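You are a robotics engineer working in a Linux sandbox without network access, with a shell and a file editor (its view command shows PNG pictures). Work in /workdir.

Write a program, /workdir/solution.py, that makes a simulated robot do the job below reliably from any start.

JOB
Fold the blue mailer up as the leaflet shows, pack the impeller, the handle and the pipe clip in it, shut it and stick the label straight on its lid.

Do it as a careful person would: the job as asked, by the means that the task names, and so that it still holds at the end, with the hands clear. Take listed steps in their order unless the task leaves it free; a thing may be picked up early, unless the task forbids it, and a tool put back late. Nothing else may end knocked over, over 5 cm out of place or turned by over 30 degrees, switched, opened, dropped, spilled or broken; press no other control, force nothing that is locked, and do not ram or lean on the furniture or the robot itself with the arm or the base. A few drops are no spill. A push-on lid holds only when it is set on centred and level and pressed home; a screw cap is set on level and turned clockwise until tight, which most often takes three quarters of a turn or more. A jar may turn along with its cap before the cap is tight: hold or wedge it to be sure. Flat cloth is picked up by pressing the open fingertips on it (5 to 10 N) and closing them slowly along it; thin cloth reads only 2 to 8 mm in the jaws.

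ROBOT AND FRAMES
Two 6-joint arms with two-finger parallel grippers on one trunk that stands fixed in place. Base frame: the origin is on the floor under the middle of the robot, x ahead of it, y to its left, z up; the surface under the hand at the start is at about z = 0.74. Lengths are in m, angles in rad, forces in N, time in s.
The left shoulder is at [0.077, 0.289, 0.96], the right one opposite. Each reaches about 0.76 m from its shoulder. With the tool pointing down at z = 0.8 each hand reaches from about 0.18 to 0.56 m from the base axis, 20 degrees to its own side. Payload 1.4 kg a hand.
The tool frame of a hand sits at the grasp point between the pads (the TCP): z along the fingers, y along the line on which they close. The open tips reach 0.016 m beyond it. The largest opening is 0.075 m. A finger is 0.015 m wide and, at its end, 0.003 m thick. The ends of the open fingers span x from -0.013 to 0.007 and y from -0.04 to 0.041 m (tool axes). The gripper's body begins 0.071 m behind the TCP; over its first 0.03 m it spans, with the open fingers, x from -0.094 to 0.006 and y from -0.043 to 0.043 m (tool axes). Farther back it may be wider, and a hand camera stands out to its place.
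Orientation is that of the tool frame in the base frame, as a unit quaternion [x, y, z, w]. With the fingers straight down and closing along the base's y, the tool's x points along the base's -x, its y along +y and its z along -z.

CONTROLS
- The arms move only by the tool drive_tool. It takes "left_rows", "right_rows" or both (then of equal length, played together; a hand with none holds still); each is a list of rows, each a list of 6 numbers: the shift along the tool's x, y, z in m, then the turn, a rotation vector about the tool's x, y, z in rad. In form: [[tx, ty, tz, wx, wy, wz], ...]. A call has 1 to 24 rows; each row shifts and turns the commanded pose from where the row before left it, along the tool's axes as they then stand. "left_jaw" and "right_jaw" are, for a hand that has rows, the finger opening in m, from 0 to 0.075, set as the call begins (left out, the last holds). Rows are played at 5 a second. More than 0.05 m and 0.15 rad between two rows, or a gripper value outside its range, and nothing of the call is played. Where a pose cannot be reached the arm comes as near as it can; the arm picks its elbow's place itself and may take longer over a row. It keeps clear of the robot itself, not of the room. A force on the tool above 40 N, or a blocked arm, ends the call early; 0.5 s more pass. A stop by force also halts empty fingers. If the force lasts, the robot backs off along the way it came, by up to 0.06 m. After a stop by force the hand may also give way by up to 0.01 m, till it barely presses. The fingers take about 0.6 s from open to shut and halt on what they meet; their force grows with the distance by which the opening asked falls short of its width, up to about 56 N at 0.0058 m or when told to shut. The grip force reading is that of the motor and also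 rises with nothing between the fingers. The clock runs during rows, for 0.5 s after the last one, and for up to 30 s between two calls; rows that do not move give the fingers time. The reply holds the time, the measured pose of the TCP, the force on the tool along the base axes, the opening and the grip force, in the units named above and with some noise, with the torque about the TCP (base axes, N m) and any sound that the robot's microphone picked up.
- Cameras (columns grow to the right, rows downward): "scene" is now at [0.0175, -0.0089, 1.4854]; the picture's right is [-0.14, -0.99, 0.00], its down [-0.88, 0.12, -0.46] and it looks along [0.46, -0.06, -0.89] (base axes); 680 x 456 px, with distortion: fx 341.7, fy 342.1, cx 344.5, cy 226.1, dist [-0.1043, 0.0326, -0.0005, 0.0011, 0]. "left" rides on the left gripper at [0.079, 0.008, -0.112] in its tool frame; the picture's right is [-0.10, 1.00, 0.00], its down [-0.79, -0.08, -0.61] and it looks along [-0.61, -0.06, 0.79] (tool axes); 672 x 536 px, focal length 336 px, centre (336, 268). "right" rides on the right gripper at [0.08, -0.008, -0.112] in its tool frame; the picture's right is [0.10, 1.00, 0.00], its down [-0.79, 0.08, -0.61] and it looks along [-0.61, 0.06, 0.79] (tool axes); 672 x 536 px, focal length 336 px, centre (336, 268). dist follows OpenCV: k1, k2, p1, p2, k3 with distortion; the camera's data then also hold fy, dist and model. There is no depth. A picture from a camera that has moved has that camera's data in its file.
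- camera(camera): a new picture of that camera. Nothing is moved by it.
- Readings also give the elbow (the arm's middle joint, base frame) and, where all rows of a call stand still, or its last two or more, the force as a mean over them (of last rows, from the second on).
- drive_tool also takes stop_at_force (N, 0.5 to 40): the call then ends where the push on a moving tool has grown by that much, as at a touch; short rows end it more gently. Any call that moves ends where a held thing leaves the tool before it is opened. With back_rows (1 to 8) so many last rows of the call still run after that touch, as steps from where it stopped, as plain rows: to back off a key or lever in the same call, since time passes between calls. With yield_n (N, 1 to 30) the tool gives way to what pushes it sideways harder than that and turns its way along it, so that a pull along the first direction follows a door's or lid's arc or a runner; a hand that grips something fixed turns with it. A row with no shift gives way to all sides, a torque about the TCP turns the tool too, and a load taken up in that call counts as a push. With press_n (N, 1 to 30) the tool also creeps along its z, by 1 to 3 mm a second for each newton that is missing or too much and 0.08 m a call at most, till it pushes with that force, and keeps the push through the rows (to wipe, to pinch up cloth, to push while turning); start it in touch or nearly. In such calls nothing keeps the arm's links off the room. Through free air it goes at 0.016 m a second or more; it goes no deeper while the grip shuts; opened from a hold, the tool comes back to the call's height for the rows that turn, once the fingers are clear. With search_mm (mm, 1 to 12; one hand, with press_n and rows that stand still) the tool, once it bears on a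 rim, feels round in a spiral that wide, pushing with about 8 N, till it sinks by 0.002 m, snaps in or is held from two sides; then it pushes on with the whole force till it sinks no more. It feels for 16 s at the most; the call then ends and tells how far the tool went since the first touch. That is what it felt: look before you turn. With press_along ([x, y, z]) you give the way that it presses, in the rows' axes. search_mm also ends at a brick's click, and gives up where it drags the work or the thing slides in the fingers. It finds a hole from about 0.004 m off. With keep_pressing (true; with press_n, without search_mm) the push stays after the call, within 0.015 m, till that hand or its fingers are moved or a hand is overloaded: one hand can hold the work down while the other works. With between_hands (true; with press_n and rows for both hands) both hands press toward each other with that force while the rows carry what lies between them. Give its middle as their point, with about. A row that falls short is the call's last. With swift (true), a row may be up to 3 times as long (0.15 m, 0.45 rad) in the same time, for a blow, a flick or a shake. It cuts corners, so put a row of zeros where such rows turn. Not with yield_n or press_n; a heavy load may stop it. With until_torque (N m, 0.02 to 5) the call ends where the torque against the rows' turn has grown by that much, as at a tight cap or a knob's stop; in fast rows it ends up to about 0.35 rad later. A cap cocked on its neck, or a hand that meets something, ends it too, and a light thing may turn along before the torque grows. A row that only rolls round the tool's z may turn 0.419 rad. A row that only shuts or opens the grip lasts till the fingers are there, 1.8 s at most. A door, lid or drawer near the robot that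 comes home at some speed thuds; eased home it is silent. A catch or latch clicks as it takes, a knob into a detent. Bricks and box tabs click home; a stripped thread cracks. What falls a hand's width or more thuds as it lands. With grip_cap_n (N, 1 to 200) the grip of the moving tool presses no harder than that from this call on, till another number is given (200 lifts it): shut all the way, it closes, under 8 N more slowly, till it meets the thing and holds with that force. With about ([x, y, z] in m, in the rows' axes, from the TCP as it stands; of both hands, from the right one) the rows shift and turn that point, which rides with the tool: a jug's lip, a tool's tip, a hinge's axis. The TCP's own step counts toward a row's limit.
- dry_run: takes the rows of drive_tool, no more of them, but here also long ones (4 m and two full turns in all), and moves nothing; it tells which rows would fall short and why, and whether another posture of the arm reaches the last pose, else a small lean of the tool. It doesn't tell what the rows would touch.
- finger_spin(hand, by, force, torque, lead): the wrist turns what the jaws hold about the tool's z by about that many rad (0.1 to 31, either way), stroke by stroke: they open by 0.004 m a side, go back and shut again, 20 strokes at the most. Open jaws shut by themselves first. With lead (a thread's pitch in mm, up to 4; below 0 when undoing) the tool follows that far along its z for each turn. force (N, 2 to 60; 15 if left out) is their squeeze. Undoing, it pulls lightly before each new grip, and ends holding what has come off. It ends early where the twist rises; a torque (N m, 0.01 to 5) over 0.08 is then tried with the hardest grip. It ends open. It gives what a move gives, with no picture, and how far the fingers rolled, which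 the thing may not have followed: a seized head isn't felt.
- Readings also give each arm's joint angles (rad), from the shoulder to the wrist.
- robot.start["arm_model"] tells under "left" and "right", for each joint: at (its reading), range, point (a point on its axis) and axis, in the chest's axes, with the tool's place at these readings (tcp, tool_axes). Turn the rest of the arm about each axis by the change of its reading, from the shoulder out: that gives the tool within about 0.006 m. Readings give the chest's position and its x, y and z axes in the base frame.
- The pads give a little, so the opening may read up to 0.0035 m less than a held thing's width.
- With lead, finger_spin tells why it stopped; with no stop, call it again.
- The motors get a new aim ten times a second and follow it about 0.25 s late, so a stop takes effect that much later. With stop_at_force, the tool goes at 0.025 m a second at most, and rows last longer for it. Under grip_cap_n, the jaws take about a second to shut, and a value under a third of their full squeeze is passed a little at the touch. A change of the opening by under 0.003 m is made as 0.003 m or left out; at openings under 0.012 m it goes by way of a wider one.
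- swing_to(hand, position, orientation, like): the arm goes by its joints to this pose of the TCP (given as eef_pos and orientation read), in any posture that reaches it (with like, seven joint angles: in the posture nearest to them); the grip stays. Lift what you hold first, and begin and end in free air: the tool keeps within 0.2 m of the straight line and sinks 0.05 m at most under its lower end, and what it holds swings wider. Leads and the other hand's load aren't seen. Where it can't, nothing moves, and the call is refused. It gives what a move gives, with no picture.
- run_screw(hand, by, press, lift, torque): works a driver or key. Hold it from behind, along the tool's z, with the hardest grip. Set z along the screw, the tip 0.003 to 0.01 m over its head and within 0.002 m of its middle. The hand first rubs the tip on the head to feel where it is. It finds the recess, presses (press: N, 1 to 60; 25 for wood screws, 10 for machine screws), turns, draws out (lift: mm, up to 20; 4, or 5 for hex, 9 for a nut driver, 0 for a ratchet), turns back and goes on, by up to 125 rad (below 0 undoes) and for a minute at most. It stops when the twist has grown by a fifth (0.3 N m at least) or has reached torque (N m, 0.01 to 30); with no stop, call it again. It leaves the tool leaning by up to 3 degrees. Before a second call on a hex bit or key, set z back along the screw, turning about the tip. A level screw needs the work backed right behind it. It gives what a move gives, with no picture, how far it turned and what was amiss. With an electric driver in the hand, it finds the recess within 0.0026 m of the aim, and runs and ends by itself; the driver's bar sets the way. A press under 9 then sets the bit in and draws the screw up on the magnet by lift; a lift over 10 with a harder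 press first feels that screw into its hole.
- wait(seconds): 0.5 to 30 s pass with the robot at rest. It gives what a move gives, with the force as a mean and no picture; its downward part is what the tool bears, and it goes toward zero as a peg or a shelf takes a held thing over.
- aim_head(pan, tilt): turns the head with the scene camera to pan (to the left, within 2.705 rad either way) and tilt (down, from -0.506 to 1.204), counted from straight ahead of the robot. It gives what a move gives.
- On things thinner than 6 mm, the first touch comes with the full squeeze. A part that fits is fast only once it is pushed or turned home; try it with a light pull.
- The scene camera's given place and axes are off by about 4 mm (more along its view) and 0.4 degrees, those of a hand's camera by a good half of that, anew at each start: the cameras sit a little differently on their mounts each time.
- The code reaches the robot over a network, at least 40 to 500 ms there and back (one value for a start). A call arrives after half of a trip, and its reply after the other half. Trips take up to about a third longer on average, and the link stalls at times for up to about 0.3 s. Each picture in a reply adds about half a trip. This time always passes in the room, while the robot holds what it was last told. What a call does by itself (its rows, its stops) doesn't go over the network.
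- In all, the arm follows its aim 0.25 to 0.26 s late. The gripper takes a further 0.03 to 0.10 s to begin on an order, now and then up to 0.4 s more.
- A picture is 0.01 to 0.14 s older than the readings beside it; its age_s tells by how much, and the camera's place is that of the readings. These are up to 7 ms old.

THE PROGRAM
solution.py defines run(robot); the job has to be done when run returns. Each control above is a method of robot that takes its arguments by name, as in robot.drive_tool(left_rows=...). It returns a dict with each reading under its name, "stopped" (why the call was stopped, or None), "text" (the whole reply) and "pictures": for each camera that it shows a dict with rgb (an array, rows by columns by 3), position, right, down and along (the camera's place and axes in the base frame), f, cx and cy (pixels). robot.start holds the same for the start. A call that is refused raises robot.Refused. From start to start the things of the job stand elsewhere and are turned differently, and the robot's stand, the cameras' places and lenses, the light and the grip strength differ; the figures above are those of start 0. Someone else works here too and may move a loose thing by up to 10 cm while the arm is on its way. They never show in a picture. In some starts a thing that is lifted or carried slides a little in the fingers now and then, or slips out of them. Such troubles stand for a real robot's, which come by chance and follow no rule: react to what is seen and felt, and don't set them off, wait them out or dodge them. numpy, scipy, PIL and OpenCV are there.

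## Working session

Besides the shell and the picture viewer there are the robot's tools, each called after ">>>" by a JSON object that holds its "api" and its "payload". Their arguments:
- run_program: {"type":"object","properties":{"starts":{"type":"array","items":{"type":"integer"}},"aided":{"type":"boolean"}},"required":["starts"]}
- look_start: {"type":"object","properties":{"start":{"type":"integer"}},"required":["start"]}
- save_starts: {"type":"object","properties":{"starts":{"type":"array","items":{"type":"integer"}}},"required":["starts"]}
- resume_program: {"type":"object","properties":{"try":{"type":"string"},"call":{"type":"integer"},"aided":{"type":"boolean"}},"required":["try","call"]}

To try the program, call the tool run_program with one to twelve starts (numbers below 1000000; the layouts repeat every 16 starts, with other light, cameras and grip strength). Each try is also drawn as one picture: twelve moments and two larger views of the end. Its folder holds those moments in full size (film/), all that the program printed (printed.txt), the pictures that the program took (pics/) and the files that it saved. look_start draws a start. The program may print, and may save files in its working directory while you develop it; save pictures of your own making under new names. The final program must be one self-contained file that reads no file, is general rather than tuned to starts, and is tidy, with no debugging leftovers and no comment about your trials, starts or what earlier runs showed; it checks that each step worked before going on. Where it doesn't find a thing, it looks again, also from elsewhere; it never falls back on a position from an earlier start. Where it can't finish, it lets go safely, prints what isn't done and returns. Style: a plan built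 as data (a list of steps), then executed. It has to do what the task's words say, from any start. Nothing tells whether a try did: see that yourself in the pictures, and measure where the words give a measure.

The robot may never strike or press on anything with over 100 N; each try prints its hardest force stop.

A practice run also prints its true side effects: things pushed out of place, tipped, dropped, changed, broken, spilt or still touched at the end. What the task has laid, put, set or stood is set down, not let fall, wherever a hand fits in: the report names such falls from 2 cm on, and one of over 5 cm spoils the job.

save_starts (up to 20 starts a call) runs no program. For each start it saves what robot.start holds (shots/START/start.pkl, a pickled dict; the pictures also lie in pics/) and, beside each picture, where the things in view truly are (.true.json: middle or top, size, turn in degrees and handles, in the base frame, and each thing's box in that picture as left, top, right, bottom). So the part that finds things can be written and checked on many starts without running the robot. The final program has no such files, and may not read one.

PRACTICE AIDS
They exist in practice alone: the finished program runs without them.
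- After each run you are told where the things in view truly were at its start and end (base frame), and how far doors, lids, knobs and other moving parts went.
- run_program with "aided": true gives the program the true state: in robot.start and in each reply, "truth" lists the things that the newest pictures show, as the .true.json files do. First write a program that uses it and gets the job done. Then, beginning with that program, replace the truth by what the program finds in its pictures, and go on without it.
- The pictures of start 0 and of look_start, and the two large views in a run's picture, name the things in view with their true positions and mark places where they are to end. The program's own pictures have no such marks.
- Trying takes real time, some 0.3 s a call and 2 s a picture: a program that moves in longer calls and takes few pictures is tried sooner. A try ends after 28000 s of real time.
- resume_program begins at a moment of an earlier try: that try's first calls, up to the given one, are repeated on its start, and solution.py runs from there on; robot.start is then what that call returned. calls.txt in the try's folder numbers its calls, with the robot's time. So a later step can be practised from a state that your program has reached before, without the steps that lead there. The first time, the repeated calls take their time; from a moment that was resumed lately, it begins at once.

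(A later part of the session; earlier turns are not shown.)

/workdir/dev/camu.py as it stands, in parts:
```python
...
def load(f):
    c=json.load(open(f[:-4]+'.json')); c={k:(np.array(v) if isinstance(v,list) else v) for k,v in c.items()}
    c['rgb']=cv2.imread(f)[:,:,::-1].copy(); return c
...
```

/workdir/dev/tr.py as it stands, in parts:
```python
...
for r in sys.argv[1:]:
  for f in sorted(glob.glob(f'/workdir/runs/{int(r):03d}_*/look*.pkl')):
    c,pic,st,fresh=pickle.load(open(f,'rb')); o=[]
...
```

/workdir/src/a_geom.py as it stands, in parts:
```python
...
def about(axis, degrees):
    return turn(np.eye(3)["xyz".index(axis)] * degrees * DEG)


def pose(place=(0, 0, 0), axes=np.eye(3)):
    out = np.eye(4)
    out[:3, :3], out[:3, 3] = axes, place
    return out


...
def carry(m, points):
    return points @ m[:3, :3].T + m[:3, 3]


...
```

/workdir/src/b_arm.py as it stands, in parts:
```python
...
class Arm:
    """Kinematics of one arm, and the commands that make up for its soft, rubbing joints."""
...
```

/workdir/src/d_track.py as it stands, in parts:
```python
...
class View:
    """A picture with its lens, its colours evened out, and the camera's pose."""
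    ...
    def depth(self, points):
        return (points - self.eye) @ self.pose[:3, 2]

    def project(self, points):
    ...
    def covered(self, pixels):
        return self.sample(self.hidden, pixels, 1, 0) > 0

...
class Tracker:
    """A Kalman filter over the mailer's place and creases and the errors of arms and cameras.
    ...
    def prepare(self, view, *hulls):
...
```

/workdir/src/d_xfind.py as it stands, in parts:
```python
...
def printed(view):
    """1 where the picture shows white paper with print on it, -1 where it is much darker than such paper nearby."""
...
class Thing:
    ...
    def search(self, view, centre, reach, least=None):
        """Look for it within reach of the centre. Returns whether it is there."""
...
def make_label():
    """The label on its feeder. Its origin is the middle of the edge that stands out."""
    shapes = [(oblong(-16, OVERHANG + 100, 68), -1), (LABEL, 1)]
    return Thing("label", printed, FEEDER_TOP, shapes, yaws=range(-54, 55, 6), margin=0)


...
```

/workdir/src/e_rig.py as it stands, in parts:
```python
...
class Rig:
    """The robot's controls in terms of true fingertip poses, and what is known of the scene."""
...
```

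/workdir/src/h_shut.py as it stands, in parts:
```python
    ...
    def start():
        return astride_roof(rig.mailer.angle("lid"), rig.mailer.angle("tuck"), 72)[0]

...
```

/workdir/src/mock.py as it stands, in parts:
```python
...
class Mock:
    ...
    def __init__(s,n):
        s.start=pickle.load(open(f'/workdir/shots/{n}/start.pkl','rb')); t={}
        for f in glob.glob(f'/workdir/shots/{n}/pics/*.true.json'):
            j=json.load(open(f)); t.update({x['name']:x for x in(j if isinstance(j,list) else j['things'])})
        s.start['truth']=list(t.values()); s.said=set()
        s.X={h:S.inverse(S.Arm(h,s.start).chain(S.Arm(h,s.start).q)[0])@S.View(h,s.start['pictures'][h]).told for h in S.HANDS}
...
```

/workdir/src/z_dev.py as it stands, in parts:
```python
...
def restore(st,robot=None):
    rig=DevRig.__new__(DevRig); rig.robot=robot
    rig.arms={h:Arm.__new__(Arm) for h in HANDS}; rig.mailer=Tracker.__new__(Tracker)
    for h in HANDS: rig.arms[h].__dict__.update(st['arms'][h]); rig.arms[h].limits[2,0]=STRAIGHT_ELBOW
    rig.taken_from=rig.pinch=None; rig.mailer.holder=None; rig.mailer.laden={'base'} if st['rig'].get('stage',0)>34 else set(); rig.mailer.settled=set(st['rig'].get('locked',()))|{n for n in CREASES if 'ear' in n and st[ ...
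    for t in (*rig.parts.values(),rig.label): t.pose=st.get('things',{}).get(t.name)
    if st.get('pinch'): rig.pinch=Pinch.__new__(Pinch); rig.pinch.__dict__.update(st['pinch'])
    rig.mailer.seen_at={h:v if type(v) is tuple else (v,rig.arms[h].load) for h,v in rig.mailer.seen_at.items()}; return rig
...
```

```bash
cd /workdir/src; cat d_xfind.py; cat i_label.py
```

```text
# ---------------------------------------------------------------- searching

class Chart:
    """A picture redrawn on a level plane. Rows run along x, columns along y."""

    def __init__(self, view, height, centre, reach, cell):
        self.view, self.height, self.cell = view, height, cell
        self.corner = np.subtract(centre[:2], reach)
        x, y = np.meshgrid(*[low + np.arange(2 * r / cell) * cell for low, r in
                             zip(self.corner, np.broadcast_to(reach, 2))], indexing="ij")
        self.places = np.dstack([x, y])
        points = np.c_[x.ravel(), y.ravel(), np.full(x.size, height)]
        self.pixels = view.project(points).reshape(*x.shape, 2).astype(np.float32)
        ahead = view.depth(points) > 0.6 * np.linalg.norm(points - view.eye, axis=1)
        self.seen = ahead.reshape(x.shape) & ~view.covered(self.pixels)

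    def draw(self, image):
        return cv2.remap(image.astype(np.float32), self.pixels, None, cv2.INTER_LINEAR) * self.seen

    def stamp(self, shapes, radius):
        """Outlines (in metres about the middle), each with its value, as a small square map."""
        n = int(radius / self.cell)
        fine = np.zeros((3 * (2 * n + 1),) * 2, np.float32)
        for outline, value in shapes:
            cv2.fillPoly(fine, [np.round(3 * (outline[:, 1::-1] / self.cell + n) + 1).astype(np.int32)], value)
        return cv2.GaussianBlur(cv2.resize(fine, (2 * n + 1,) * 2, interpolation=cv2.INTER_AREA), (0, 0), 0.6)

    def match(self, image, stamps, centre, reach):
        """The best fit within reach of any of the stamps, which are given by their yaw: score (1 at best), x, y, yaw."""
        def spread(values, kernel):
            return cv2.filter2D(values.astype(np.float32), -1, kernel, borderType=cv2.BORDER_CONSTANT)

        evidence, best = self.draw(image), (-1, 0, 0, 0)
        near = np.all(np.abs(self.places - centre[:2]) <= reach, 2)
        for yaw, (stamp, window) in stamps.items():
            own = spread(0.25 + 0.75 * self.seen, stamp ** 2)
            scores = 2 * spread(evidence, stamp) / (spread(evidence ** 2, window) + np.maximum(own, 0.6 * (stamp ** 2).sum()))
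            k = np.unravel_index(np.where(near, scores, -1).argmax(), scores.shape)
            best = max(best, (scores[k], *self.places[k], yaw))
        return best


def ring(radius, start, end, centre=0.0):
    return [(radius * cos(a), centre + radius * sin(a)) for a in np.linspace(start, end, 24)]


def oblong(x0, x1, y):
    return [(x0, -y), (x1, -y), (x1, y), (x0, y)]


def coloured(low, high, view):
    """Where the picture has a strong colour with a hue between these degrees."""
    hue, saturation, value = cv2.split(cv2.cvtColor(view.rgb / 255, cv2.COLOR_RGB2HSV))
    inside = np.minimum(hue - low, high - hue) / 4
    return np.clip(inside, 0, 1) * np.clip((saturation - 0.3) / 0.2, 0, 1) * (value > 0.1)


def lighter(view, size):
    """How much lighter than its surroundings each pixel is, as a ratio's logarithm."""
    grey = view.rgb.mean(2)
    small = cv2.resize(grey, None, fx=0.25, fy=0.25, interpolation=cv2.INTER_AREA)
    around = cv2.medianBlur(np.clip(small, 0, 255).astype(np.uint8), size)
    return np.log((grey + 8) / (cv2.resize(around, grey.shape[::-1]) + 8.0))


def white(view):
    colourless = view.rgb.min(2) > 0.72 * view.rgb.max(2)
    return np.clip((lighter(view, 35 if view.name in HANDS else 11) - 0.04) / 0.16, 0, 1) * colourless


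def printed(view):
    """1 where the picture shows white paper with print on it, -1 where it is much darker than such paper nearby."""
    def square(mm):
        return np.ones((int(mm * MM * view.focus[0] * -view.pose[2, 2] / (view.eye[2] - FEEDER_TOP)) | 1,) * 2, np.uint8)

    grey = view.rgb.min(2)
    paper = cv2.morphologyEx(grey, cv2.MORPH_CLOSE, square(20))
    ink = np.clip((1 - grey / (paper + 1) - 0.04) / 0.08, 0, 1) * (paper > 0.85 * cv2.dilate(paper, square(60)))
    near = cv2.dilate(cv2.blur(ink.astype(np.float32), square(24).shape), square(50)) > 0.15
    share = paper / (cv2.dilate(paper * near, square(120)) + 1)
    return np.where(share > 0.72, near * np.clip((share - 0.72) / 0.15, 0, 1), np.clip((share - 0.72) / 0.15, -1, 0))


class Thing:
    """Something with a known outline (mm) at a known height, the score that is sure to be it, and where it was last seen."""

    def __init__(self, name, test, height, shapes, sure=0.7, yaws=range(0, 360, 6), margin=7):
        self.name, self.test, self.height, self.sure, self.yaws, self.margin = name, test, height, sure, yaws, margin
        self.shapes = [(np.c_[outline, np.zeros(len(outline))] * MM, value) for outline, value in shapes]
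        self.radius = max(np.linalg.norm(outline, axis=1).max() for outline, _ in self.shapes)
        self.pose = None

    def search(self, view, centre, reach, least=None):
        """Look for it within reach of the centre. Returns whether it is there."""
        def stamps(yaws):
            made = {}
            for yaw in yaws:
                stamp = chart.stamp([(outline @ about("z", yaw).T, value) for outline, value in self.shapes],
                                    self.radius + (self.margin + 3) * MM)
                edge = np.ones((2 * int(self.margin * MM / chart.cell) + 1,) * 2, np.uint8)
                made[yaw] = stamp, cv2.dilate((np.abs(stamp) > 0.1).astype(np.float32), edge)
            return made

        evidence = self.test(view)
        chart = Chart(view, self.height, centre, np.add(reach, self.radius), 2.5 * MM)
        _, x, y, yaw = chart.match(evidence, stamps(self.yaws), centre, np.add(reach, 0.02))
        chart = Chart(view, self.height, (x, y), self.radius + 0.02, MM)
        self.score, x, y, yaw = chart.match(evidence, stamps(yaw + np.arange(-6, 7, 1.5)), (x, y), 0.015)
        found = self.score > (least or self.sure)
        if found:
            self.pose = pose((x, y, self.height), about("z", yaw))
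        return found


def make_parts():
    bar = [(47.5, -15), (47.5, 4), (36.5, 15), (-36.5, 15), (-47.5, 4), (-47.5, -15),
           (-36.5, -15), (-36.5, -1), (-31, 4), (31, 4), (36.5, -1), (36.5, -15)]
    plate = [(-27, -20), (27, -20), (27, -12), (-27, -12)]
    clasp = ring(20.5, 118, 422, 2.5) + ring(15, 422, 118, 2.5)
    return {part.name: part for part in (
        Thing("handle", partial(coloured, 38, 68), TABLE + 9 * MM, [(bar, 1)], 0.65),
        Thing("impeller", partial(coloured, 4, 36), TABLE + 7 * MM, [(ring(26.5, 0, 360), 1)], yaws=[0]),
        Thing("pipe clip", white, TABLE + 15 * MM, [(plate, 1), (clasp, 1)], 0.82))}


LABEL_LONG, LABEL_WIDE, OVERHANG = 91, 100, 23
LABEL = oblong(0, LABEL_LONG, LABEL_WIDE / 2)
FEEDER_TOP = TABLE + 75 * MM


def make_label():
    """The label on its feeder. Its origin is the middle of the edge that stands out."""
    shapes = [(oblong(-16, OVERHANG + 100, 68), -1), (LABEL, 1)]
    return Thing("label", printed, FEEDER_TOP, shapes, yaws=range(-54, 55, 6), margin=0)


def fit_sheet(view, place, outline, sigma):
    """Fit the outline (mm) of a white sheet to a picture, from a guess of its pose with this doubt (mm, degrees).

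    Returns the pose, and the share of the edge in view that matches."""
    sheet = Panel("", None, None, None, outline)
    rim, out, grey = sheet.rim[:, :3], sheet.rim[:, 3:], view.rgb.min(2)
    colourless = cv2.blur(view.tint, (5, 5)) < 0.15
    cov = np.diag(np.square(np.multiply(sigma, [MM] * 3 + [DEG] * 3)))
    change, steps = np.zeros(6), np.arange(-40, 40.1, 0.5)

    def drawn(x, points):
        return view.project(carry(place @ pose(x[:3], turn(x[3:])), points))

    for k in range(10):
        pixels = drawn(change, rim)
        along = drawn(change, rim + np.cross(out, UP) * MM) - pixels
        normals = along[:, ::-1] * (1, -1) / np.linalg.norm(along, axis=1)[:, None]
        normals *= np.sign(((drawn(change, rim + out * MM) - pixels) * normals).sum(1))[:, None]
        jac = np.array([((drawn(change + 1e-4 * unit, rim) - pixels) * normals).sum(1) * 1e4 for unit in np.eye(6)]).T
        spread = np.hypot(1, np.sqrt(((jac @ cov) * jac).sum(1)) * 0.55 ** k)
        line = pixels[:, None] + normals[:, None] * steps[None, :, None]
        shade, covered = view.sample(grey, line), view.covered(line)
        paper = np.percentile(view.sample(grey, drawn(change, rim - out * 12 * MM)), 80)
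        inside = np.min([np.roll(shade, n, 1) for n in (3, 6, 9)], 0)
        outside = np.max([np.roll(shade, -n, 1) for n in (3, 6, 9)], 0)
        slope = np.roll(shade, 1, 1) - np.roll(shade, -1, 1)
        good = (inside > 0.72 * paper) & (outside < 0.9 * inside) & (np.abs(steps) < np.minimum(35, 3 * spread)[:, None])
        good &= ~np.roll(covered, 4, 1) & ~np.roll(covered, -4, 1) & np.roll(view.sample(colourless, line, order=0), 9, 1)
        miss, ok = steps[np.where(good, slope, -1).argmax(1)], good.any(1)
        step = np.zeros(6)
        for _ in range(4):
            weight = ok / spread / (1 + ((miss - jac @ step) / spread) ** 2) ** 2
            step = np.linalg.solve(np.linalg.inv(cov) + jac.T @ (weight[:, None] * jac),
                                   jac.T @ (weight * miss) - np.linalg.solve(cov, change))
        change += step
    shown = ~view.covered(pixels)
    return place @ pose(change[:3], turn(change[3:])), (ok & (np.abs(miss) < 1.6)).sum() / max(shown.sum(), len(rim) / 2)


# ---------------------------------------------------------------- the label

LIP = 30.3
LABEL_HOME = pose(np.array([-42.5, -17, LID_TOP]) * MM)
FAR_EDGE = np.array([LABEL_LONG * MM, 0, 0])


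class Pinch:
    """The right hand's hold on a front corner of the label: which corner, and how the hand comes to it."""

    def __init__(self, corner, skew, flip, rise):
        self.corner, self.rise = corner, rise
        self.reach = min(18, 24 * cos(rise))
        self.jaw = min(75, 2 * (self.reach * sin(rise) + 8) / cos(rise))
        self.on_lip = pose((-self.reach * MM, corner * 42 * MM, 0), about("z", skew) @ about("y", 90) @ about("z", 90 * flip))

    def place(self, label, rise, back=0):
        """The fingertips' pose with the label's lip bent up by rise degrees."""
        return label @ pose((LIP * MM, 0, 0), about("y", rise)) @ self.on_lip @ pose((0, 0, -back * MM))

    def peel(self, label):
        """The way that prises the corner up and draws the label off sideways."""
        hinge = np.array([0, self.corner * 30 * MM, 0])
        return [self.place(label @ pose(np.array([0, -self.corner * inward, up]) * MM)
                           @ pivot(hinge, (self.corner * roll * DEG, 0, 0)), self.rise)
                for inward, up, roll in ((0, 2, 20), (6, 20, 20), (15, 45, 10), (20, 80, 0))]

    def hull(self, tip):
        """Corners round the held label, however it droops."""
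        lip = tip @ inverse(self.on_lip)
        corners = np.c_[oblong(-LIP - 5, LABEL_LONG - LIP + 5, LABEL_WIDE / 2 + 8), np.zeros(4)] * MM
        return np.vstack([carry(lip @ pose(axes=about("y", bend)), corners) for bend in (-25, 25)])

    def lay(self, home, slope, rise, up=0):
        """The fingertips' pose with the label's far edge at its place, and the label sloping up from it."""
        return self.place(raised(home, up) @ pivot(FAR_EDGE, (0, slope * DEG, 0)), rise - slope)


def plan_pinch(rig, home):
    """The pinch, and the lip's rise on the lid, that leave the right arm most room at both ends."""
    label, options = rig.label.pose, []
    for corner, skew, flip in product((1, -1), (0, -15, 15, -30, 30, -45), (-1, 1)):
        ends = [[], []]
        for rise in (30, 45, 60):
            pinch = Pinch(corner, skew, flip, rise)
            path = [pinch.place(label, rise, 25), pinch.place(label, rise), *pinch.peel(label)]
            room = rig.room("right", path, pinch.jaw, partial(to_feeder, rig))[-1]
            ends[0].append((min(room, 0.012) - rise * 1e-4, rise, pinch))
            path = [pinch.lay(home, rise, rise, 40), pinch.lay(home, 16, rise), pinch.lay(home, 16, rise) @ pose((0, 0, -0.045))]
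            ends[1].append((min(rig.room("right", path, 14)[-1], 0.012) - rise * 1e-4, rise))
        (first, _, pinch), (second, rise) = max(ends[0]), max(ends[1])
        options.append((min(first, second) - abs(skew) * 5e-5 - 0.001 * (corner < 0), len(options), pinch, rise))
    room, _, pinch, rise = max(options)
    if room < -0.012:
        raise Trouble("the right hand can't reach the label")
    rig.show(f"pinch {room*1e3:.1f} corner {pinch.corner} rise {pinch.rise} {rise} z {pinch.on_lip[:3,2]*10} x {pinch.on_lip[:3,0]*10}")
    pinch.last_rise = rise
    return pinch


def on_feeder(rig, hand, doubt):
    """Whether the hand's camera shows the label on its feeder, about so many mm from where it was last seen."""
    found, share = fit_sheet(rig.picture(hand), rig.label.pose, LABEL, np.multiply(doubt, (1, 1, 0.8, 0.3, 0.3, 0.4)))
    rig.show(f"  label {share:.2f} {(inverse(rig.label.pose)@found)[:3,3]*1e3} {turn_of(inverse(rig.label.pose)@found)/DEG}")
    if share > 0.55:
        rig.label.pose = found
    return share > 0.55


def see_label(rig, hand, doubt):
    if not on_feeder(rig, hand, doubt):
        raise Trouble("the label isn't where it was")
    return rig.label.pose


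def label_miss(rig, hand, slope):
    """How the label's far edge lies off its place on the lid, as a level move in the base frame; or None."""
    view = rig.picture(hand)
    rig.mailer.fit(view)
    meant = rig.mailer.frame @ LABEL_HOME @ pose(FAR_EDGE)
    tilted = meant @ pose(axes=about("y", slope))
    found, share = fit_sheet(view, tilted, oblong(-LABEL_LONG, 0, LABEL_WIDE / 2), (7, 7, 2, 4, 1 + slope / 5, 4))
    across = found[:3, 1]
    level = pose((*found[:2, 3], meant[2, 3]), turn(UP * np.arctan2(-across[0], across[1])))
    rig.show(f"  miss {share:.2f} {(inverse(meant)@found)[:3,3]*1e3} {turn_of(inverse(meant)@level)[2]/DEG:.1f} {turn_of(inverse(meant)@found)/DEG} {rig.lab()}")
    return level @ inverse(meant) if share > 0.4 else None


def take_label(rig):
    """Pinch a corner of the label's lip and peel the label off its feeder."""
    hand, arm = "right", rig.arms["right"]
    if rig.pinch or "lid" in rig.mailer.laden:
        return
    step_back(rig)
    fetch(rig)
    find_label(rig)
    pinch, label = plan_pinch(rig, rig.mailer.frame @ LABEL_HOME), rig.label.pose
    rig.travel(hand, pinch.peel(label)[-1], jaw=pinch.jaw)
    label = see_label(rig, hand, 12)
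    rig.move(hand, [raised(pinch.place(label, pinch.rise, 25), 25), pinch.place(label, pinch.rise, 25)], step=12, settle=1)
    label = see_label(rig, hand, 4)
    rig.move(hand, pinch.place(label, pinch.rise), step=6, settle=2)
    rig.call("camera", camera=hand)
    rig.move(hand, arm.goal, jaw=0, rest=6)
    path = pinch.peel(label)
    for target, pull in zip(path, (3, 3, 1, 0)):
        rig.move(hand, target, step=4, swing=4, force=pull * UP, loaded=True)
        rig.call("camera", camera=hand); rig.show(f"peel {(arm.tip-target)[:3,3]*1e3} {rig.lab()}", hand)
    if on_feeder(rig, hand, 5):
        raise Trouble("the label has stayed on its feeder")
    rig.pinch = pinch


def lay_label(rig):
    """Set the label's far edge on the lid, trim its place under the other hand's camera, and lay it down."""
    hand, other, arm, pinch = "right", "left", rig.arms["right"], rig.pinch
    if not pinch:
        return
    rise = pinch.last_rise
    rig.travel(hand, pinch.lay(rig.mailer.frame @ LABEL_HOME, rise + 12, rise, 45), loaded=True)
    rig.look(hand, pinch.hull(arm.tip))
    home = rig.mailer.frame @ LABEL_HOME
    rig.move(hand, [pinch.lay(home, rise + 12, rise, 8), pinch.lay(home, 30, rise, 2)], step=10, settle=1, loaded=True)
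    rig.travel(other, rig.at(24, 28, LID_TOP + 60, aim(other, 95, 25)), jaw=0)
    for _ in range(4):
        miss = label_miss(rig, other, 28)
        if miss is None or np.all(np.less(off_by(miss @ home, home), (2, 1))):
            break
        home = inverse(miss) @ pose((arm.tip - arm.goal)[:3, 3] * (1, 1, 0)) @ home
        rig.move(hand, pinch.lay(home, 30, rise, 2), step=4, swing=2, settle=2, loaded=True)
    rig.move(hand, [pinch.lay(home, slope, rise) for slope in (23, 16)], step=3, settle=1, loaded=True)
    label_miss(rig, other, 14)
    hold(rig, other, 28, -20 + pinch.corner * 25, (95, 25, 0), 12, LID_TOP, over=30)
    rig.pinch = None
    rig.mailer.laden.add("lid")
    rig.move(hand, pose(arm.tip[:3, 3], arm.goal[:3, :3]), jaw=12, rest=4)
    rig.move(hand, [arm.goal @ pose((0, 0, -back * MM)) for back in (15, 45)], step=4, force=[-3 * arm.goal[:3, 2], (0, 0, 0)])
    rig.call("camera", camera=hand); rig.show(f"out {rig.lab()}", hand, other)
    let_go(rig, other, 60)
    park(rig, other)
    park(rig, hand)


def press_label(rig):
    """Dab the label down all over with the open fingertips, from the far edge to the lip."""
    hand = "left"
    rig.travel(hand, rig.at(0, 15, LID_TOP + 70, aim(hand, 95, 25)), jaw=75)
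    miss = label_miss(rig, hand, 0)
    if miss is None:
        raise Trouble("the label doesn't show on the lid")
    label = inverse(rig.mailer.frame) @ miss @ rig.mailer.frame @ LABEL_HOME

    def dab(x, y, up):
        return rig.mailer.frame @ label @ pose(np.array([x, y, up]) * MM, aim(hand, 30, 20))

    rig.move(hand, dab(76, 0, 50), jaw=38, settle=1)
    rig.mailer.fit(rig.picture(hand))
    for x, y in product((76, 45, 15), (20, 0, -20)):
        rig.move(hand, dab(x, y, 14), step=12, settle=1)
        rig.move(hand, [dab(x, y, 2), dab(x, y, 0), dab(x, y, 0)], step=4, force=np.outer((0, 4, 8), -UP), rest=4)
        rig.show(f"dab", hand)
        rig.move(hand, dab(x, y, 14), step=6)
    rig.move(hand, rig.at(0, 15, LID_TOP + 70, aim(hand, 95, 25)), jaw=75)
    rig.mailer.shaken(3, 1.5)
    miss = label_miss(rig, hand, 0)
    park(rig, hand)
    if miss is None or np.any(np.greater(off_by(miss @ rig.mailer.frame, rig.mailer.frame), (15, 5))):
        raise Trouble("the label doesn't lie straight on the lid")
```

```bash
cd /workdir; ls runs/099_start117 | head -50; cat runs/099_start117/log.txt | head -30; cat /tmp/lf.py; cat src/lg.sh; cat src/sh.py
```

```text
calls.txt
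ck0.pkl
ck17.pkl
ck34.pkl
ck51.pkl
film
film.png
log.txt
look004.pkl
look005.pkl
look006.pkl
look008.pkl
look010.pkl
look012.pkl
look021.pkl
look022.pkl
look023.pkl
look025.pkl
look027.pkl
look029.pkl
look038.pkl
look039.pkl
look040.pkl
look042.pkl
look044.pkl
look046.pkl
look055.pkl
look056.pkl
look057.pkl
look059.pkl
look061.pkl
look063.pkl
pics
printed.txt
solution.py
== 0 look_round @0 t=0
EXC 0 @12 the label is nowhere to be seen ['look_round', 'find_label']
Trouble in finding the things: the label is nowhere to be seen.
== 0 look_round @17 t=32
EXC 0 @29 the label is nowhere to be seen ['look_round', 'find_label']
Trouble in finding the things: the label is nowhere to be seen.
== 0 look_round @34 t=60
EXC 0 @46 the label is nowhere to be seen ['look_round', 'find_label']
Trouble in finding the things: the label is nowhere to be seen.
== 0 look_round @51 t=87
EXC 0 @63 the label is nowhere to be seen ['look_round', 'find_label']
Trouble in finding the things: the label is nowhere to be seen.
Not done: finding the things; putting the impeller aside; putting the handle aside; putting the pipe clip aside; raising the back wall; flattening the lid's wing; folding the left side wall; folding the right side wall; setting the box ready; packing the impeller; packing the handle; packing the pipe clip; folding the tuck flap and the right wing; folding the left wing; shutting the lid; laying the label on the lid; pressing the label down.
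END 0 68
import sys,pickle,cv2,numpy as np
sys.path.insert(0,'/workdir'); import solution as S
ims=[]
for f in sys.argv[1:]:
    c,pic,st,fresh=pickle.load(open(f'/workdir/runs/{f}.pkl','rb')); r=S.restore(st); v=S.View(c,pic); r.mailer.prepare(v)
    im=np.asarray(pic['rgb'])[:,:,::-1].copy()
    rim=S.Panel('',None,None,None,S.LABEL).rim[:,:3]
    found,share=S.fit_sheet(v,r.label.pose,S.LABEL,(12,12,10,3,3,4))
    for P,col in((r.label.pose,(0,0,255)),(found,(0,255,0))):
        for p in v.project(S.carry(P,rim)): cv2.circle(im,tuple(map(int,p)),1,col,-1)
    ims.append(im[::-1,::-1]); sys.stdout.write(f'{f} {share:.2f}\n')
cv2.imwrite('/tmp/m.png',np.hstack(ims))
#!/bin/bash
# lg.sh run start from to : part of a log, without the slide's rows
sed -n "/^== ${3:-0} /,/^== ${4:-999} /p" /workdir/runs/$(printf %03d $1)_start$2/log.txt | grep -v '^    [0-9]' | grep -v "^  !! [0-9]* \[.stops so far[^,]*,[^,]*N.\]$" | cut -c1-${W:-190}
#!/usr/bin/env python3
"sh.py run[:start] cols scale n...: montage of looks with the model's outline as it was before (red) and after (green) a refit"
import sys,glob,pickle,cv2,numpy as np
sys.path.insert(0,'/workdir'); import solution as S
r,_,st=sys.argv[1].partition(':')
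d=glob.glob(f'/workdir/runs/{int(r):03d}_start{st or "*"}')[0]; cols=int(sys.argv[2]); sc=float(sys.argv[3]); ims=[]
for n in sys.argv[4:]:
    plain=n.endswith('p'); n=int(n.rstrip('p')); c,pic,st,fresh=pickle.load(open(f'{d}/look{n:03d}.pkl','rb')); k=S.restore(st).mailer
    v=S.View(c,pic); k.prepare(v); im=cv2.resize(np.asarray(pic['rgb'])[:,:,::-1],None,fx=sc,fy=sc,interpolation=cv2.INTER_AREA if sc<1 else cv2.INTER_CUBIC)
    if not plain:
        for p in k.outline(v)[2]: cv2.circle(im,tuple(map(int,(p+0.5)*sc)),0,(0,0,255),-1)
        k.update(v)
        for p in k.outline(v)[2]: cv2.circle(im,tuple(map(int,(p+0.5)*sc)),1,(0,255,0),-1)
    if c!='scene': im=im[::-1,::-1].copy()
    cv2.putText(im,f'{n} {c}',(3,14),0,0.5,(0,255,255),1); ims.append(im)
H=max(i.shape[0] for i in ims);W=max(i.shape[1] for i in ims)
g=np.zeros((H*((len(ims)+cols-1)//cols),W*cols,3),np.uint8)
for k,i in enumerate(ims): g[k//cols*H:k//cols*H+i.shape[0],k%cols*W:k%cols*W+i.shape[1]]=i
cv2.imwrite('/tmp/m.png',g)
```

```bash
cd /workdir; cat > /tmp/l1.py <<'E'
import sys,pickle,cv2,numpy as np
sys.path.insert(0,'/workdir'); import solution as S
ims=[]
for f in sys.argv[1:]:
    c,pic,st,fresh=pickle.load(open(f'/workdir/runs/{f}.pkl','rb')); r=S.restore(st); v=S.View(c,pic); r.mailer.prepare(v)
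    im=np.asarray(pic['rgb'])[:,:,::-1].copy()
    e=S.printed(v)
    L=S.make_label(); L.search(v,(0.45,-0.38),0.2,0.01)
    sys.stdout.write(f'{f} {c} {L.score:.2f} {None if L.pose is None else L.pose[:2,3]}\n')
    ev=cv2.cvtColor(((e+1)*127).astype(np.uint8),cv2.COLOR_GRAY2BGR)
    o=np.vstack([im,ev]); ims.append(cv2.resize(o,(560,int(560*o.shape[0]/o.shape[1]))))
H=max(i.shape[0] for i in ims)
cv2.imwrite('/tmp/m.png',np.hstack([np.pad(i,((0,H-i.shape[0]),(0,0),(0,0))) for i in ims]))
E
python3 /tmp/l1.py 099_start117/look006 099_start117/look008 099_start117/look010
```

```text
099_start117/look006 scene 0.60 [ 0.4 -0.4]
099_start117/look008 right 0.64 [ 0.3 -0.2]
099_start117/look010 right 0.66 [ 0.6 -0.2]
```

View /tmp/m.png

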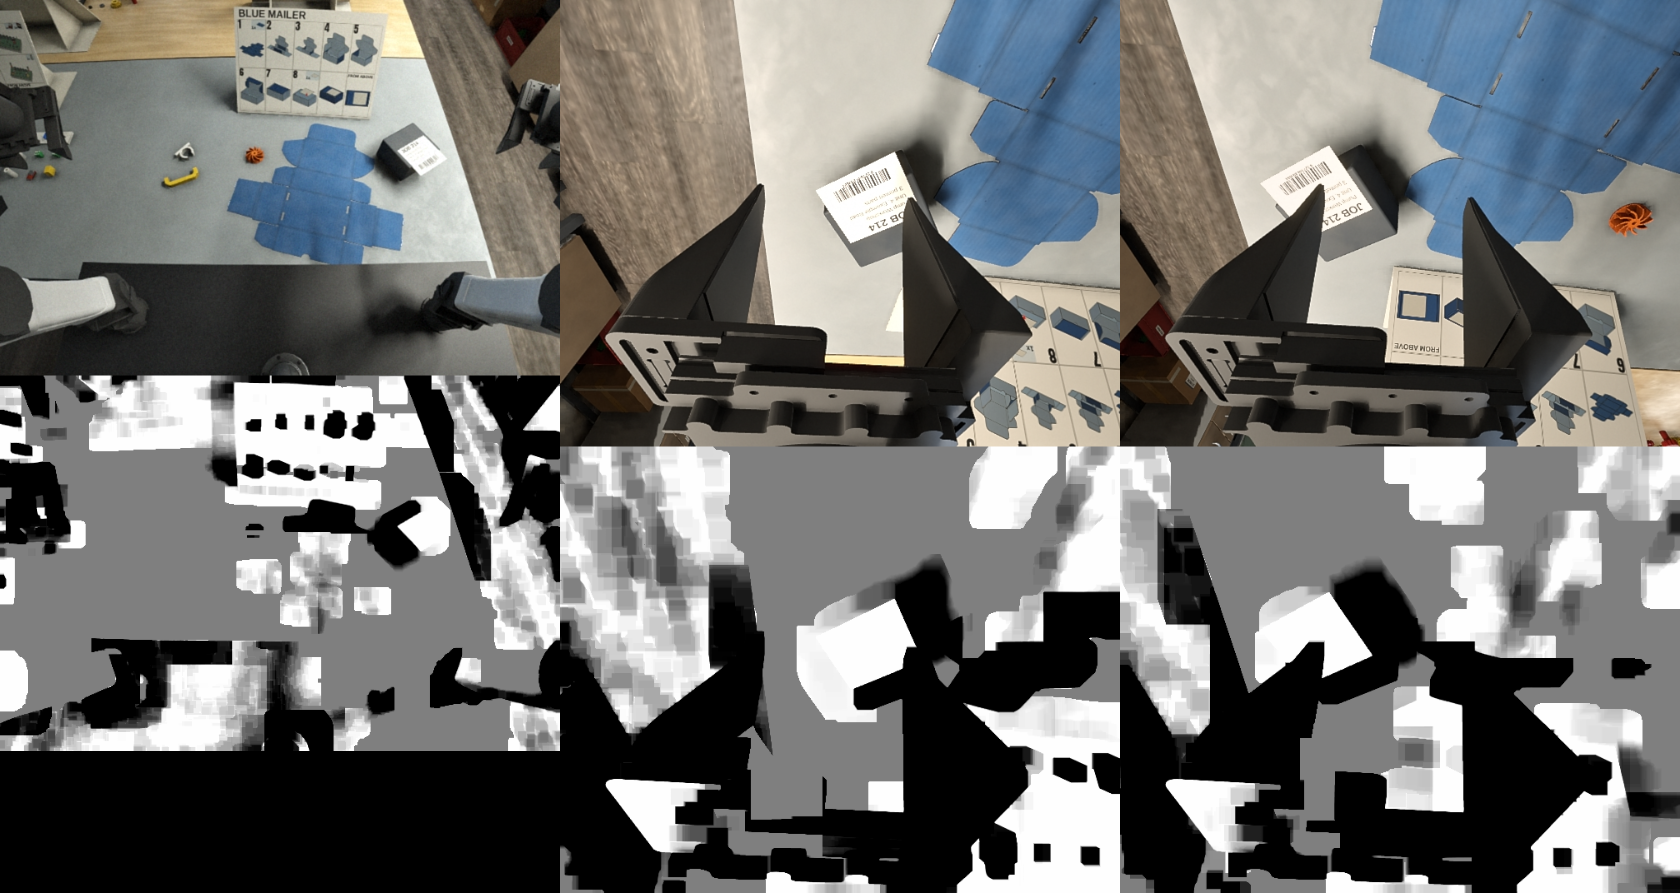

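```bash
cd /workdir; ls shots | tr '\n' ' '; echo; ls runs | sed 's/.*_start//' | sort -n | uniq | tr '\n' ' '; echo; ls /tmp/*.py | tr '\n' ' '; sed -n 1,75p src/d_track.py; cat shots/5/pics/*scene*.true.json | head -c 2500
```

```text
0 1 10 11 12 13 14 15 16 17 18 19 2 20 21 22 23 24 25 26 27 28 29 3 30 31 32 33 34 35 36 37 38 39 4 40 41 42 43 44 45 46 47 48 49 5 50 51 52 56 6 7 72 8 88 9 
0 1 2 3 4 5 7 8 9 11 12 13 14 15 96 97 98 101 102 104 105 106 108 109 110 111 112 113 114 115 116 117 118 119 120 121 122 123 
/tmp/agree.py /tmp/ck.py /tmp/det.py /tmp/dig.py /tmp/e1.py /tmp/e2.py /tmp/ed.py /tmp/f.py /tmp/l1.py /tmp/l8.py /tmp/lf.py /tmp/lt.py /tmp/lt2.py /tmp/sol_p1.py /tmp/t.py /tmp/t1.py /tmp/t2.py /tmp/t3.py /tmp/t4.py /tmp/t5.py # ---------------------------------------------------------------- seeing

class View:
    """A picture with its lens, its colours evened out, and the camera's pose."""

    def __init__(self, name, picture):
        self.name = name
        self.focus = np.array([picture["f"], picture.get("fy", picture["f"])])
        self.centre = np.array([picture["cx"], picture["cy"]])
        self.dist = np.array(picture.get("dist", np.zeros(5)))
        axes = np.c_[picture["right"], picture["down"], picture["along"]]
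        self.told = pose(picture["position"], Rotation.from_matrix(axes).as_matrix())
        self.pose = self.told
        rgb = cv2.GaussianBlur(np.asarray(picture["rgb"]).astype(np.float32), (0, 0), 0.6)
        spread = (rgb.max(2) - rgb.min(2)) / (rgb.max(2) + 1)
        grey = rgb[(spread < 0.3) & (rgb.mean(2) > 70)]
        white = np.median(grey / grey.mean(1)[:, None], 0) if len(grey) > 2000 else np.ones(3)
        self.rgb = rgb / white.astype(np.float32)
        self.blue = self.rgb[..., 2] - self.rgb[..., 0]
        self.tint = self.blue / (self.rgb[..., 2] + self.rgb[..., 0] + 20)
        self.hidden = np.zeros(self.blue.shape, np.uint8)

    @property
    def eye(self):
        return self.pose[:3, 3]

    def depth(self, points):
        return (points - self.eye) @ self.pose[:3, 2]

    def project(self, points):
        local = (points - self.eye) @ self.pose[:3, :3]
        x, y = (local[:, :2] / np.maximum(local[:, 2:], 0.005)).T
        k1, k2, p1, p2, k3 = self.dist
        r = np.minimum(x * x + y * y, 2.0)
        gain = 1 + k1 * r + k2 * r * r + k3 * r ** 3
        flat = np.c_[x * gain + 2 * p1 * x * y + p2 * (r + 2 * x * x),
                     y * gain + p1 * (r + 2 * y * y) + 2 * p2 * x * y]
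        return flat * self.focus + self.centre

    def hide(self, hulls):
        """Mark what the robot's own parts cover."""
        self.hidden[:] = 0
        for corners in hulls:
            corners = corners[self.depth(corners) > 0.015]
            if len(corners) > 2:
                outline = cv2.convexHull(np.clip(self.project(corners), -9000, 9000).astype(np.int32))
                cv2.fillConvexPoly(self.hidden, outline, 1)
        self.hidden = cv2.dilate(self.hidden, np.ones((7, 7), np.uint8))

    def weigh(self):
        """A coarse map: 1 where the picture is blue, -1 where it isn't, 0 where it can't tell."""
        self.shrink = 4 if self.name in HANDS else 2
        evidence = np.clip((self.tint - 0.17) / 0.08, -1, 1) * (1 - self.hidden)
        evidence[(evidence < 0) & (self.rgb.max(2) < 45)] = 0
        self.evidence = cv2.resize(evidence, None, fx=1 / self.shrink, fy=1 / self.shrink, interpolation=cv2.INTER_AREA)

    def paint(self, mask, corners):
        """Add a convex polygon to a mask of the coarse map's size."""
        depth = self.depth(corners) - 0.02
        if depth.min() < 0:
            after, beyond = np.roll(corners, -1, 0), np.roll(depth, -1)
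            cuts = corners + (after - corners) * (depth / (depth - beyond + 1e-12))[:, None]
            corners = np.stack([corners, cuts], 1)[np.c_[depth >= 0, depth * beyond < 0]]
        if len(corners) > 2:
            pixels = (self.project(corners) + 0.5) / self.shrink - 0.5
            cv2.fillConvexPoly(mask, np.round(pixels * 8).astype(np.int32), 1, shift=3)

    def sample(self, image, pixels, outside=0.0, order=1):
        return map_coordinates(image, [pixels[..., 1], pixels[..., 0]], order=order, cval=outside)

    def covered(self, pixels):
        return self.sample(self.hidden, pixels, 1, 0) > 0

    def blue_ends(self, pixels, normals, radius):
        """How far along each normal the blue ends, the nearest such place within radius, or nan."""
{"time_s": 0.0, "things": [{"name": "blue mailer", "centre": [0.327, -0.083, 0.741], "size": [0.176, 0.113, 0.003], "yaw": -104.0, "tilt": 0, "foot_top_z": [0.74, 0.743], "box": [295, 225, 384, 278]}, {"name": "impeller", "centre": [0.507, 0.085, 0.748], "size": [0.053, 0.053, 0.016], "yaw": 26.0, "tilt": 0, "foot_top_z": [0.74, 0.756], "box": [236, 181, 261, 205]}, {"name": "blue mailer inside", "top": [0.331, -0.084, 0.743], "size": [0.132, 0.086], "yaw": -104.0}, {"name": "handle", "centre": [0.43, 0.287, 0.748], "size": [0.095, 0.03, 0.016], "yaw": 113.0, "tilt": 0, "foot_top_z": [0.74, 0.756], "box": [134, 223, 180, 257]}, {"name": "pipe clip", "centre": [0.514, 0.286, 0.748], "size": [0.054, 0.04, 0.016], "yaw": 140.0, "tilt": 0, "foot_top_z": [0.74, 0.756], "box": [143, 193, 169, 217]}, {"name": "label", "centre": [0.462, -0.372, 0.815], "size": [0.1, 0.091, 0.0], "yaw": -58.0, "tilt": 0, "foot_top_z": [0.814, 0.816], "box": [426, 128, 488, 179]}, {"name": "blue mailer front wall", "centre": [0.239, -0.061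, 0.741], "moves": "turns", "axis": [0.24, 0.97, 0.0], "pivot": [0.272, -0.069, 0.741], "now": 0.0, "shut_open": [90.0, 0.0], "box": [295, 276, 384, 311]}, {"name": "blue mailer right front ear", "centre": [0.213, -0.168, 0.741], "handles": [[0.212, -0.188, 0.741]], "moves": "turns", "axis": [-0.97, 0.24, 0.0], "pivot": [0.217, -0.143, 0.741], "now": -0.0, "shut_open": [90.0, 0.0], "box": [383, 279, 411, 307]}, {"name": "blue mailer right outer wall", "centre": [0.297, -0.202, 0.741], "moves": "turns", "axis": [-0.97, 0.24, 0.0], "pivot": [0.305, -0.169, 0.741], "now": -0.0, "shut_open": [90.0, 0.0], "box": [383, 226, 419, 279]}, {"name": "blue mailer left front ear", "centre": [0.267, 0.045, 0.741], "handles": [[0.276, 0.063, 0.741]], "moves": "turns", "axis": [0.97, -0.24, 0.0], "pivot": [0.259, 0.021, 0.741], "now": -0.0, "shut_open": [90.0, 0.0], "box": [269, 277, 297, 308]}, {"name": "blue mailer left outer wall", "centre": [0.357, 0.036, 0.741], "moves": "turns", "axis": [0.97, -0.24, 0.0], "pivot": [0.348, 0.003, 0.741], "now": -0.0, "shut_open": [90.0, 0.0], "box": [262, 224, 300, 277]}, {"name": "blue mailer right wall top", "centre": [0.288, -0.238, 0.741], "moves": "turns", "axis": [-0.97, 0.24, 0.0], "pivot": [0.289, -0.235, 0.741], "now": 0.0, "shut_open": [90.0, 0.0], "box": [415, 229, 422, 277]}, {"name": "blue mailer back wall", "centre": [0.415, -0.105, 0.741], "moves": "turns", "axis": [-0.24, -0.97, 0.0], "pivot": [0.382, -0.097,
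```

```bash
cd /workdir; cat > /tmp/ds.py <<'E'
import sys,pickle,cv2,glob,json,os,numpy as np
sys.path.insert(0,'/workdir'); import solution as S
D=[]
def lab(t):
    yaw=t['yaw']+90
    c=np.array(t['centre']); R=S.about('z',yaw)
    return S.pose(c-R@np.array([0.0455,0,0]),R)
for d in sorted(glob.glob('shots/*'),key=lambda s:int(s.split('/')[1])):
    st=pickle.load(open(d+'/start.pkl','rb'))
    T={}
    for f in glob.glob(d+'/pics/*.true.json'):
        for t in json.load(open(f))['things']: T[t['name']]=t
    if 'label' not in T: continue
    for c in ('scene','right'):
        v=S.View(c,st['pictures'][c]); 
        rig=S.Rig.__new__(S.Rig); arms={h:S.Arm(h,st) for h in S.HANDS}; m=S.Tracker(arms); m.prepare(v)
        D.append((d+' '+c,v,lab(T['label'])))
seen=set()
for d in sorted(glob.glob('runs/*'),reverse=True):
    n=d.split('start')[1]
    if n in seen or int(d.split('/')[1][:3])<80: continue
    fs=sorted(glob.glob(d+'/look*.pkl'),key=lambda f:int(f.split('look')[1][:-4]))
    if not fs or int(fs[0].split('look')[1][:-4])>6: continue
    seen.add(n); k=0;kr=0
    for f in fs:
        try: c,pic,st,fresh=pickle.load(open(f,'rb'))
        except Exception: continue
        t=st['rig']['truth'].get('label')
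        if not t or abs(t['centre'][2]-0.815)>0.002 or t['centre'][1]>-0.2: continue
        stage=st['rig'].get('stage',0)
        if (c=='scene' and (stage==0 and k<1 or stage==51 and k<2)) or (c=='right' and stage==0 and kr<3):
            r=S.restore(st); v=S.View(c,pic); r.mailer.prepare(v); D.append((f+' '+c,v,lab(t)))
            if c=='scene': k+=1
            else: kr+=1
out=[]
for n,v,P in D:
    pts=S.carry(P,np.c_[S.LABEL,np.zeros(4)]*S.MM); pts=np.vstack([pts,pts.mean(0)])
    vis=(~v.covered(v.project(pts))&(v.depth(pts)>0.05)).sum()
    for a in ('blue','tint'): setattr(v,a,getattr(v,a).astype(np.float16))
    out.append((n,v,P,vis))
pickle.dump(out,open('/tmp/ds.pkl','wb'))
sys.stdout.write(f"{len(out)} {[sum(o[3]==k for o in out) for k in range(6)]}\n")
ims=[]
for n,v,P,vis in out:
    if vis<4: continue
    x,y=np.meshgrid(np.arange(150,-30,-1.),np.arange(80,-80,-1.),indexing='ij')
    px=v.project(S.carry(P,np.c_[x.ravel(),y.ravel(),0*x.ravel()]*S.MM)).reshape(*x.shape,2).astype(np.float32)
    im=cv2.remap(np.clip(v.rgb,0,255).astype(np.uint8),px,None,cv2.INTER_LINEAR)[:,:,::-1].copy()
    cv2.putText(im,n.replace('shots/','').replace('runs/','').replace('_start','/').replace('.pkl','').replace('look','')[:14],(2,10),0,0.35,(0,255,255),1); ims.append(im)
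sys.stdout.write(f'{len(ims)}\n'); ims=ims[::max(1,len(ims)//60)][:66]; cols=11
g=np.zeros((180*((len(ims)+cols-1)//cols),160*cols,3),np.uint8)
for k,i in enumerate(ims): g[k//cols*180:k//cols*180+180,k%cols*160:k%cols*160+160]=i
cv2.imwrite('/tmp/m.png',g)
E
python3 /tmp/ds.py
```

```text
160 [np.int64(29), np.int64(25), np.int64(12), np.int64(23), np.int64(24), np.int64(47)]
71
```

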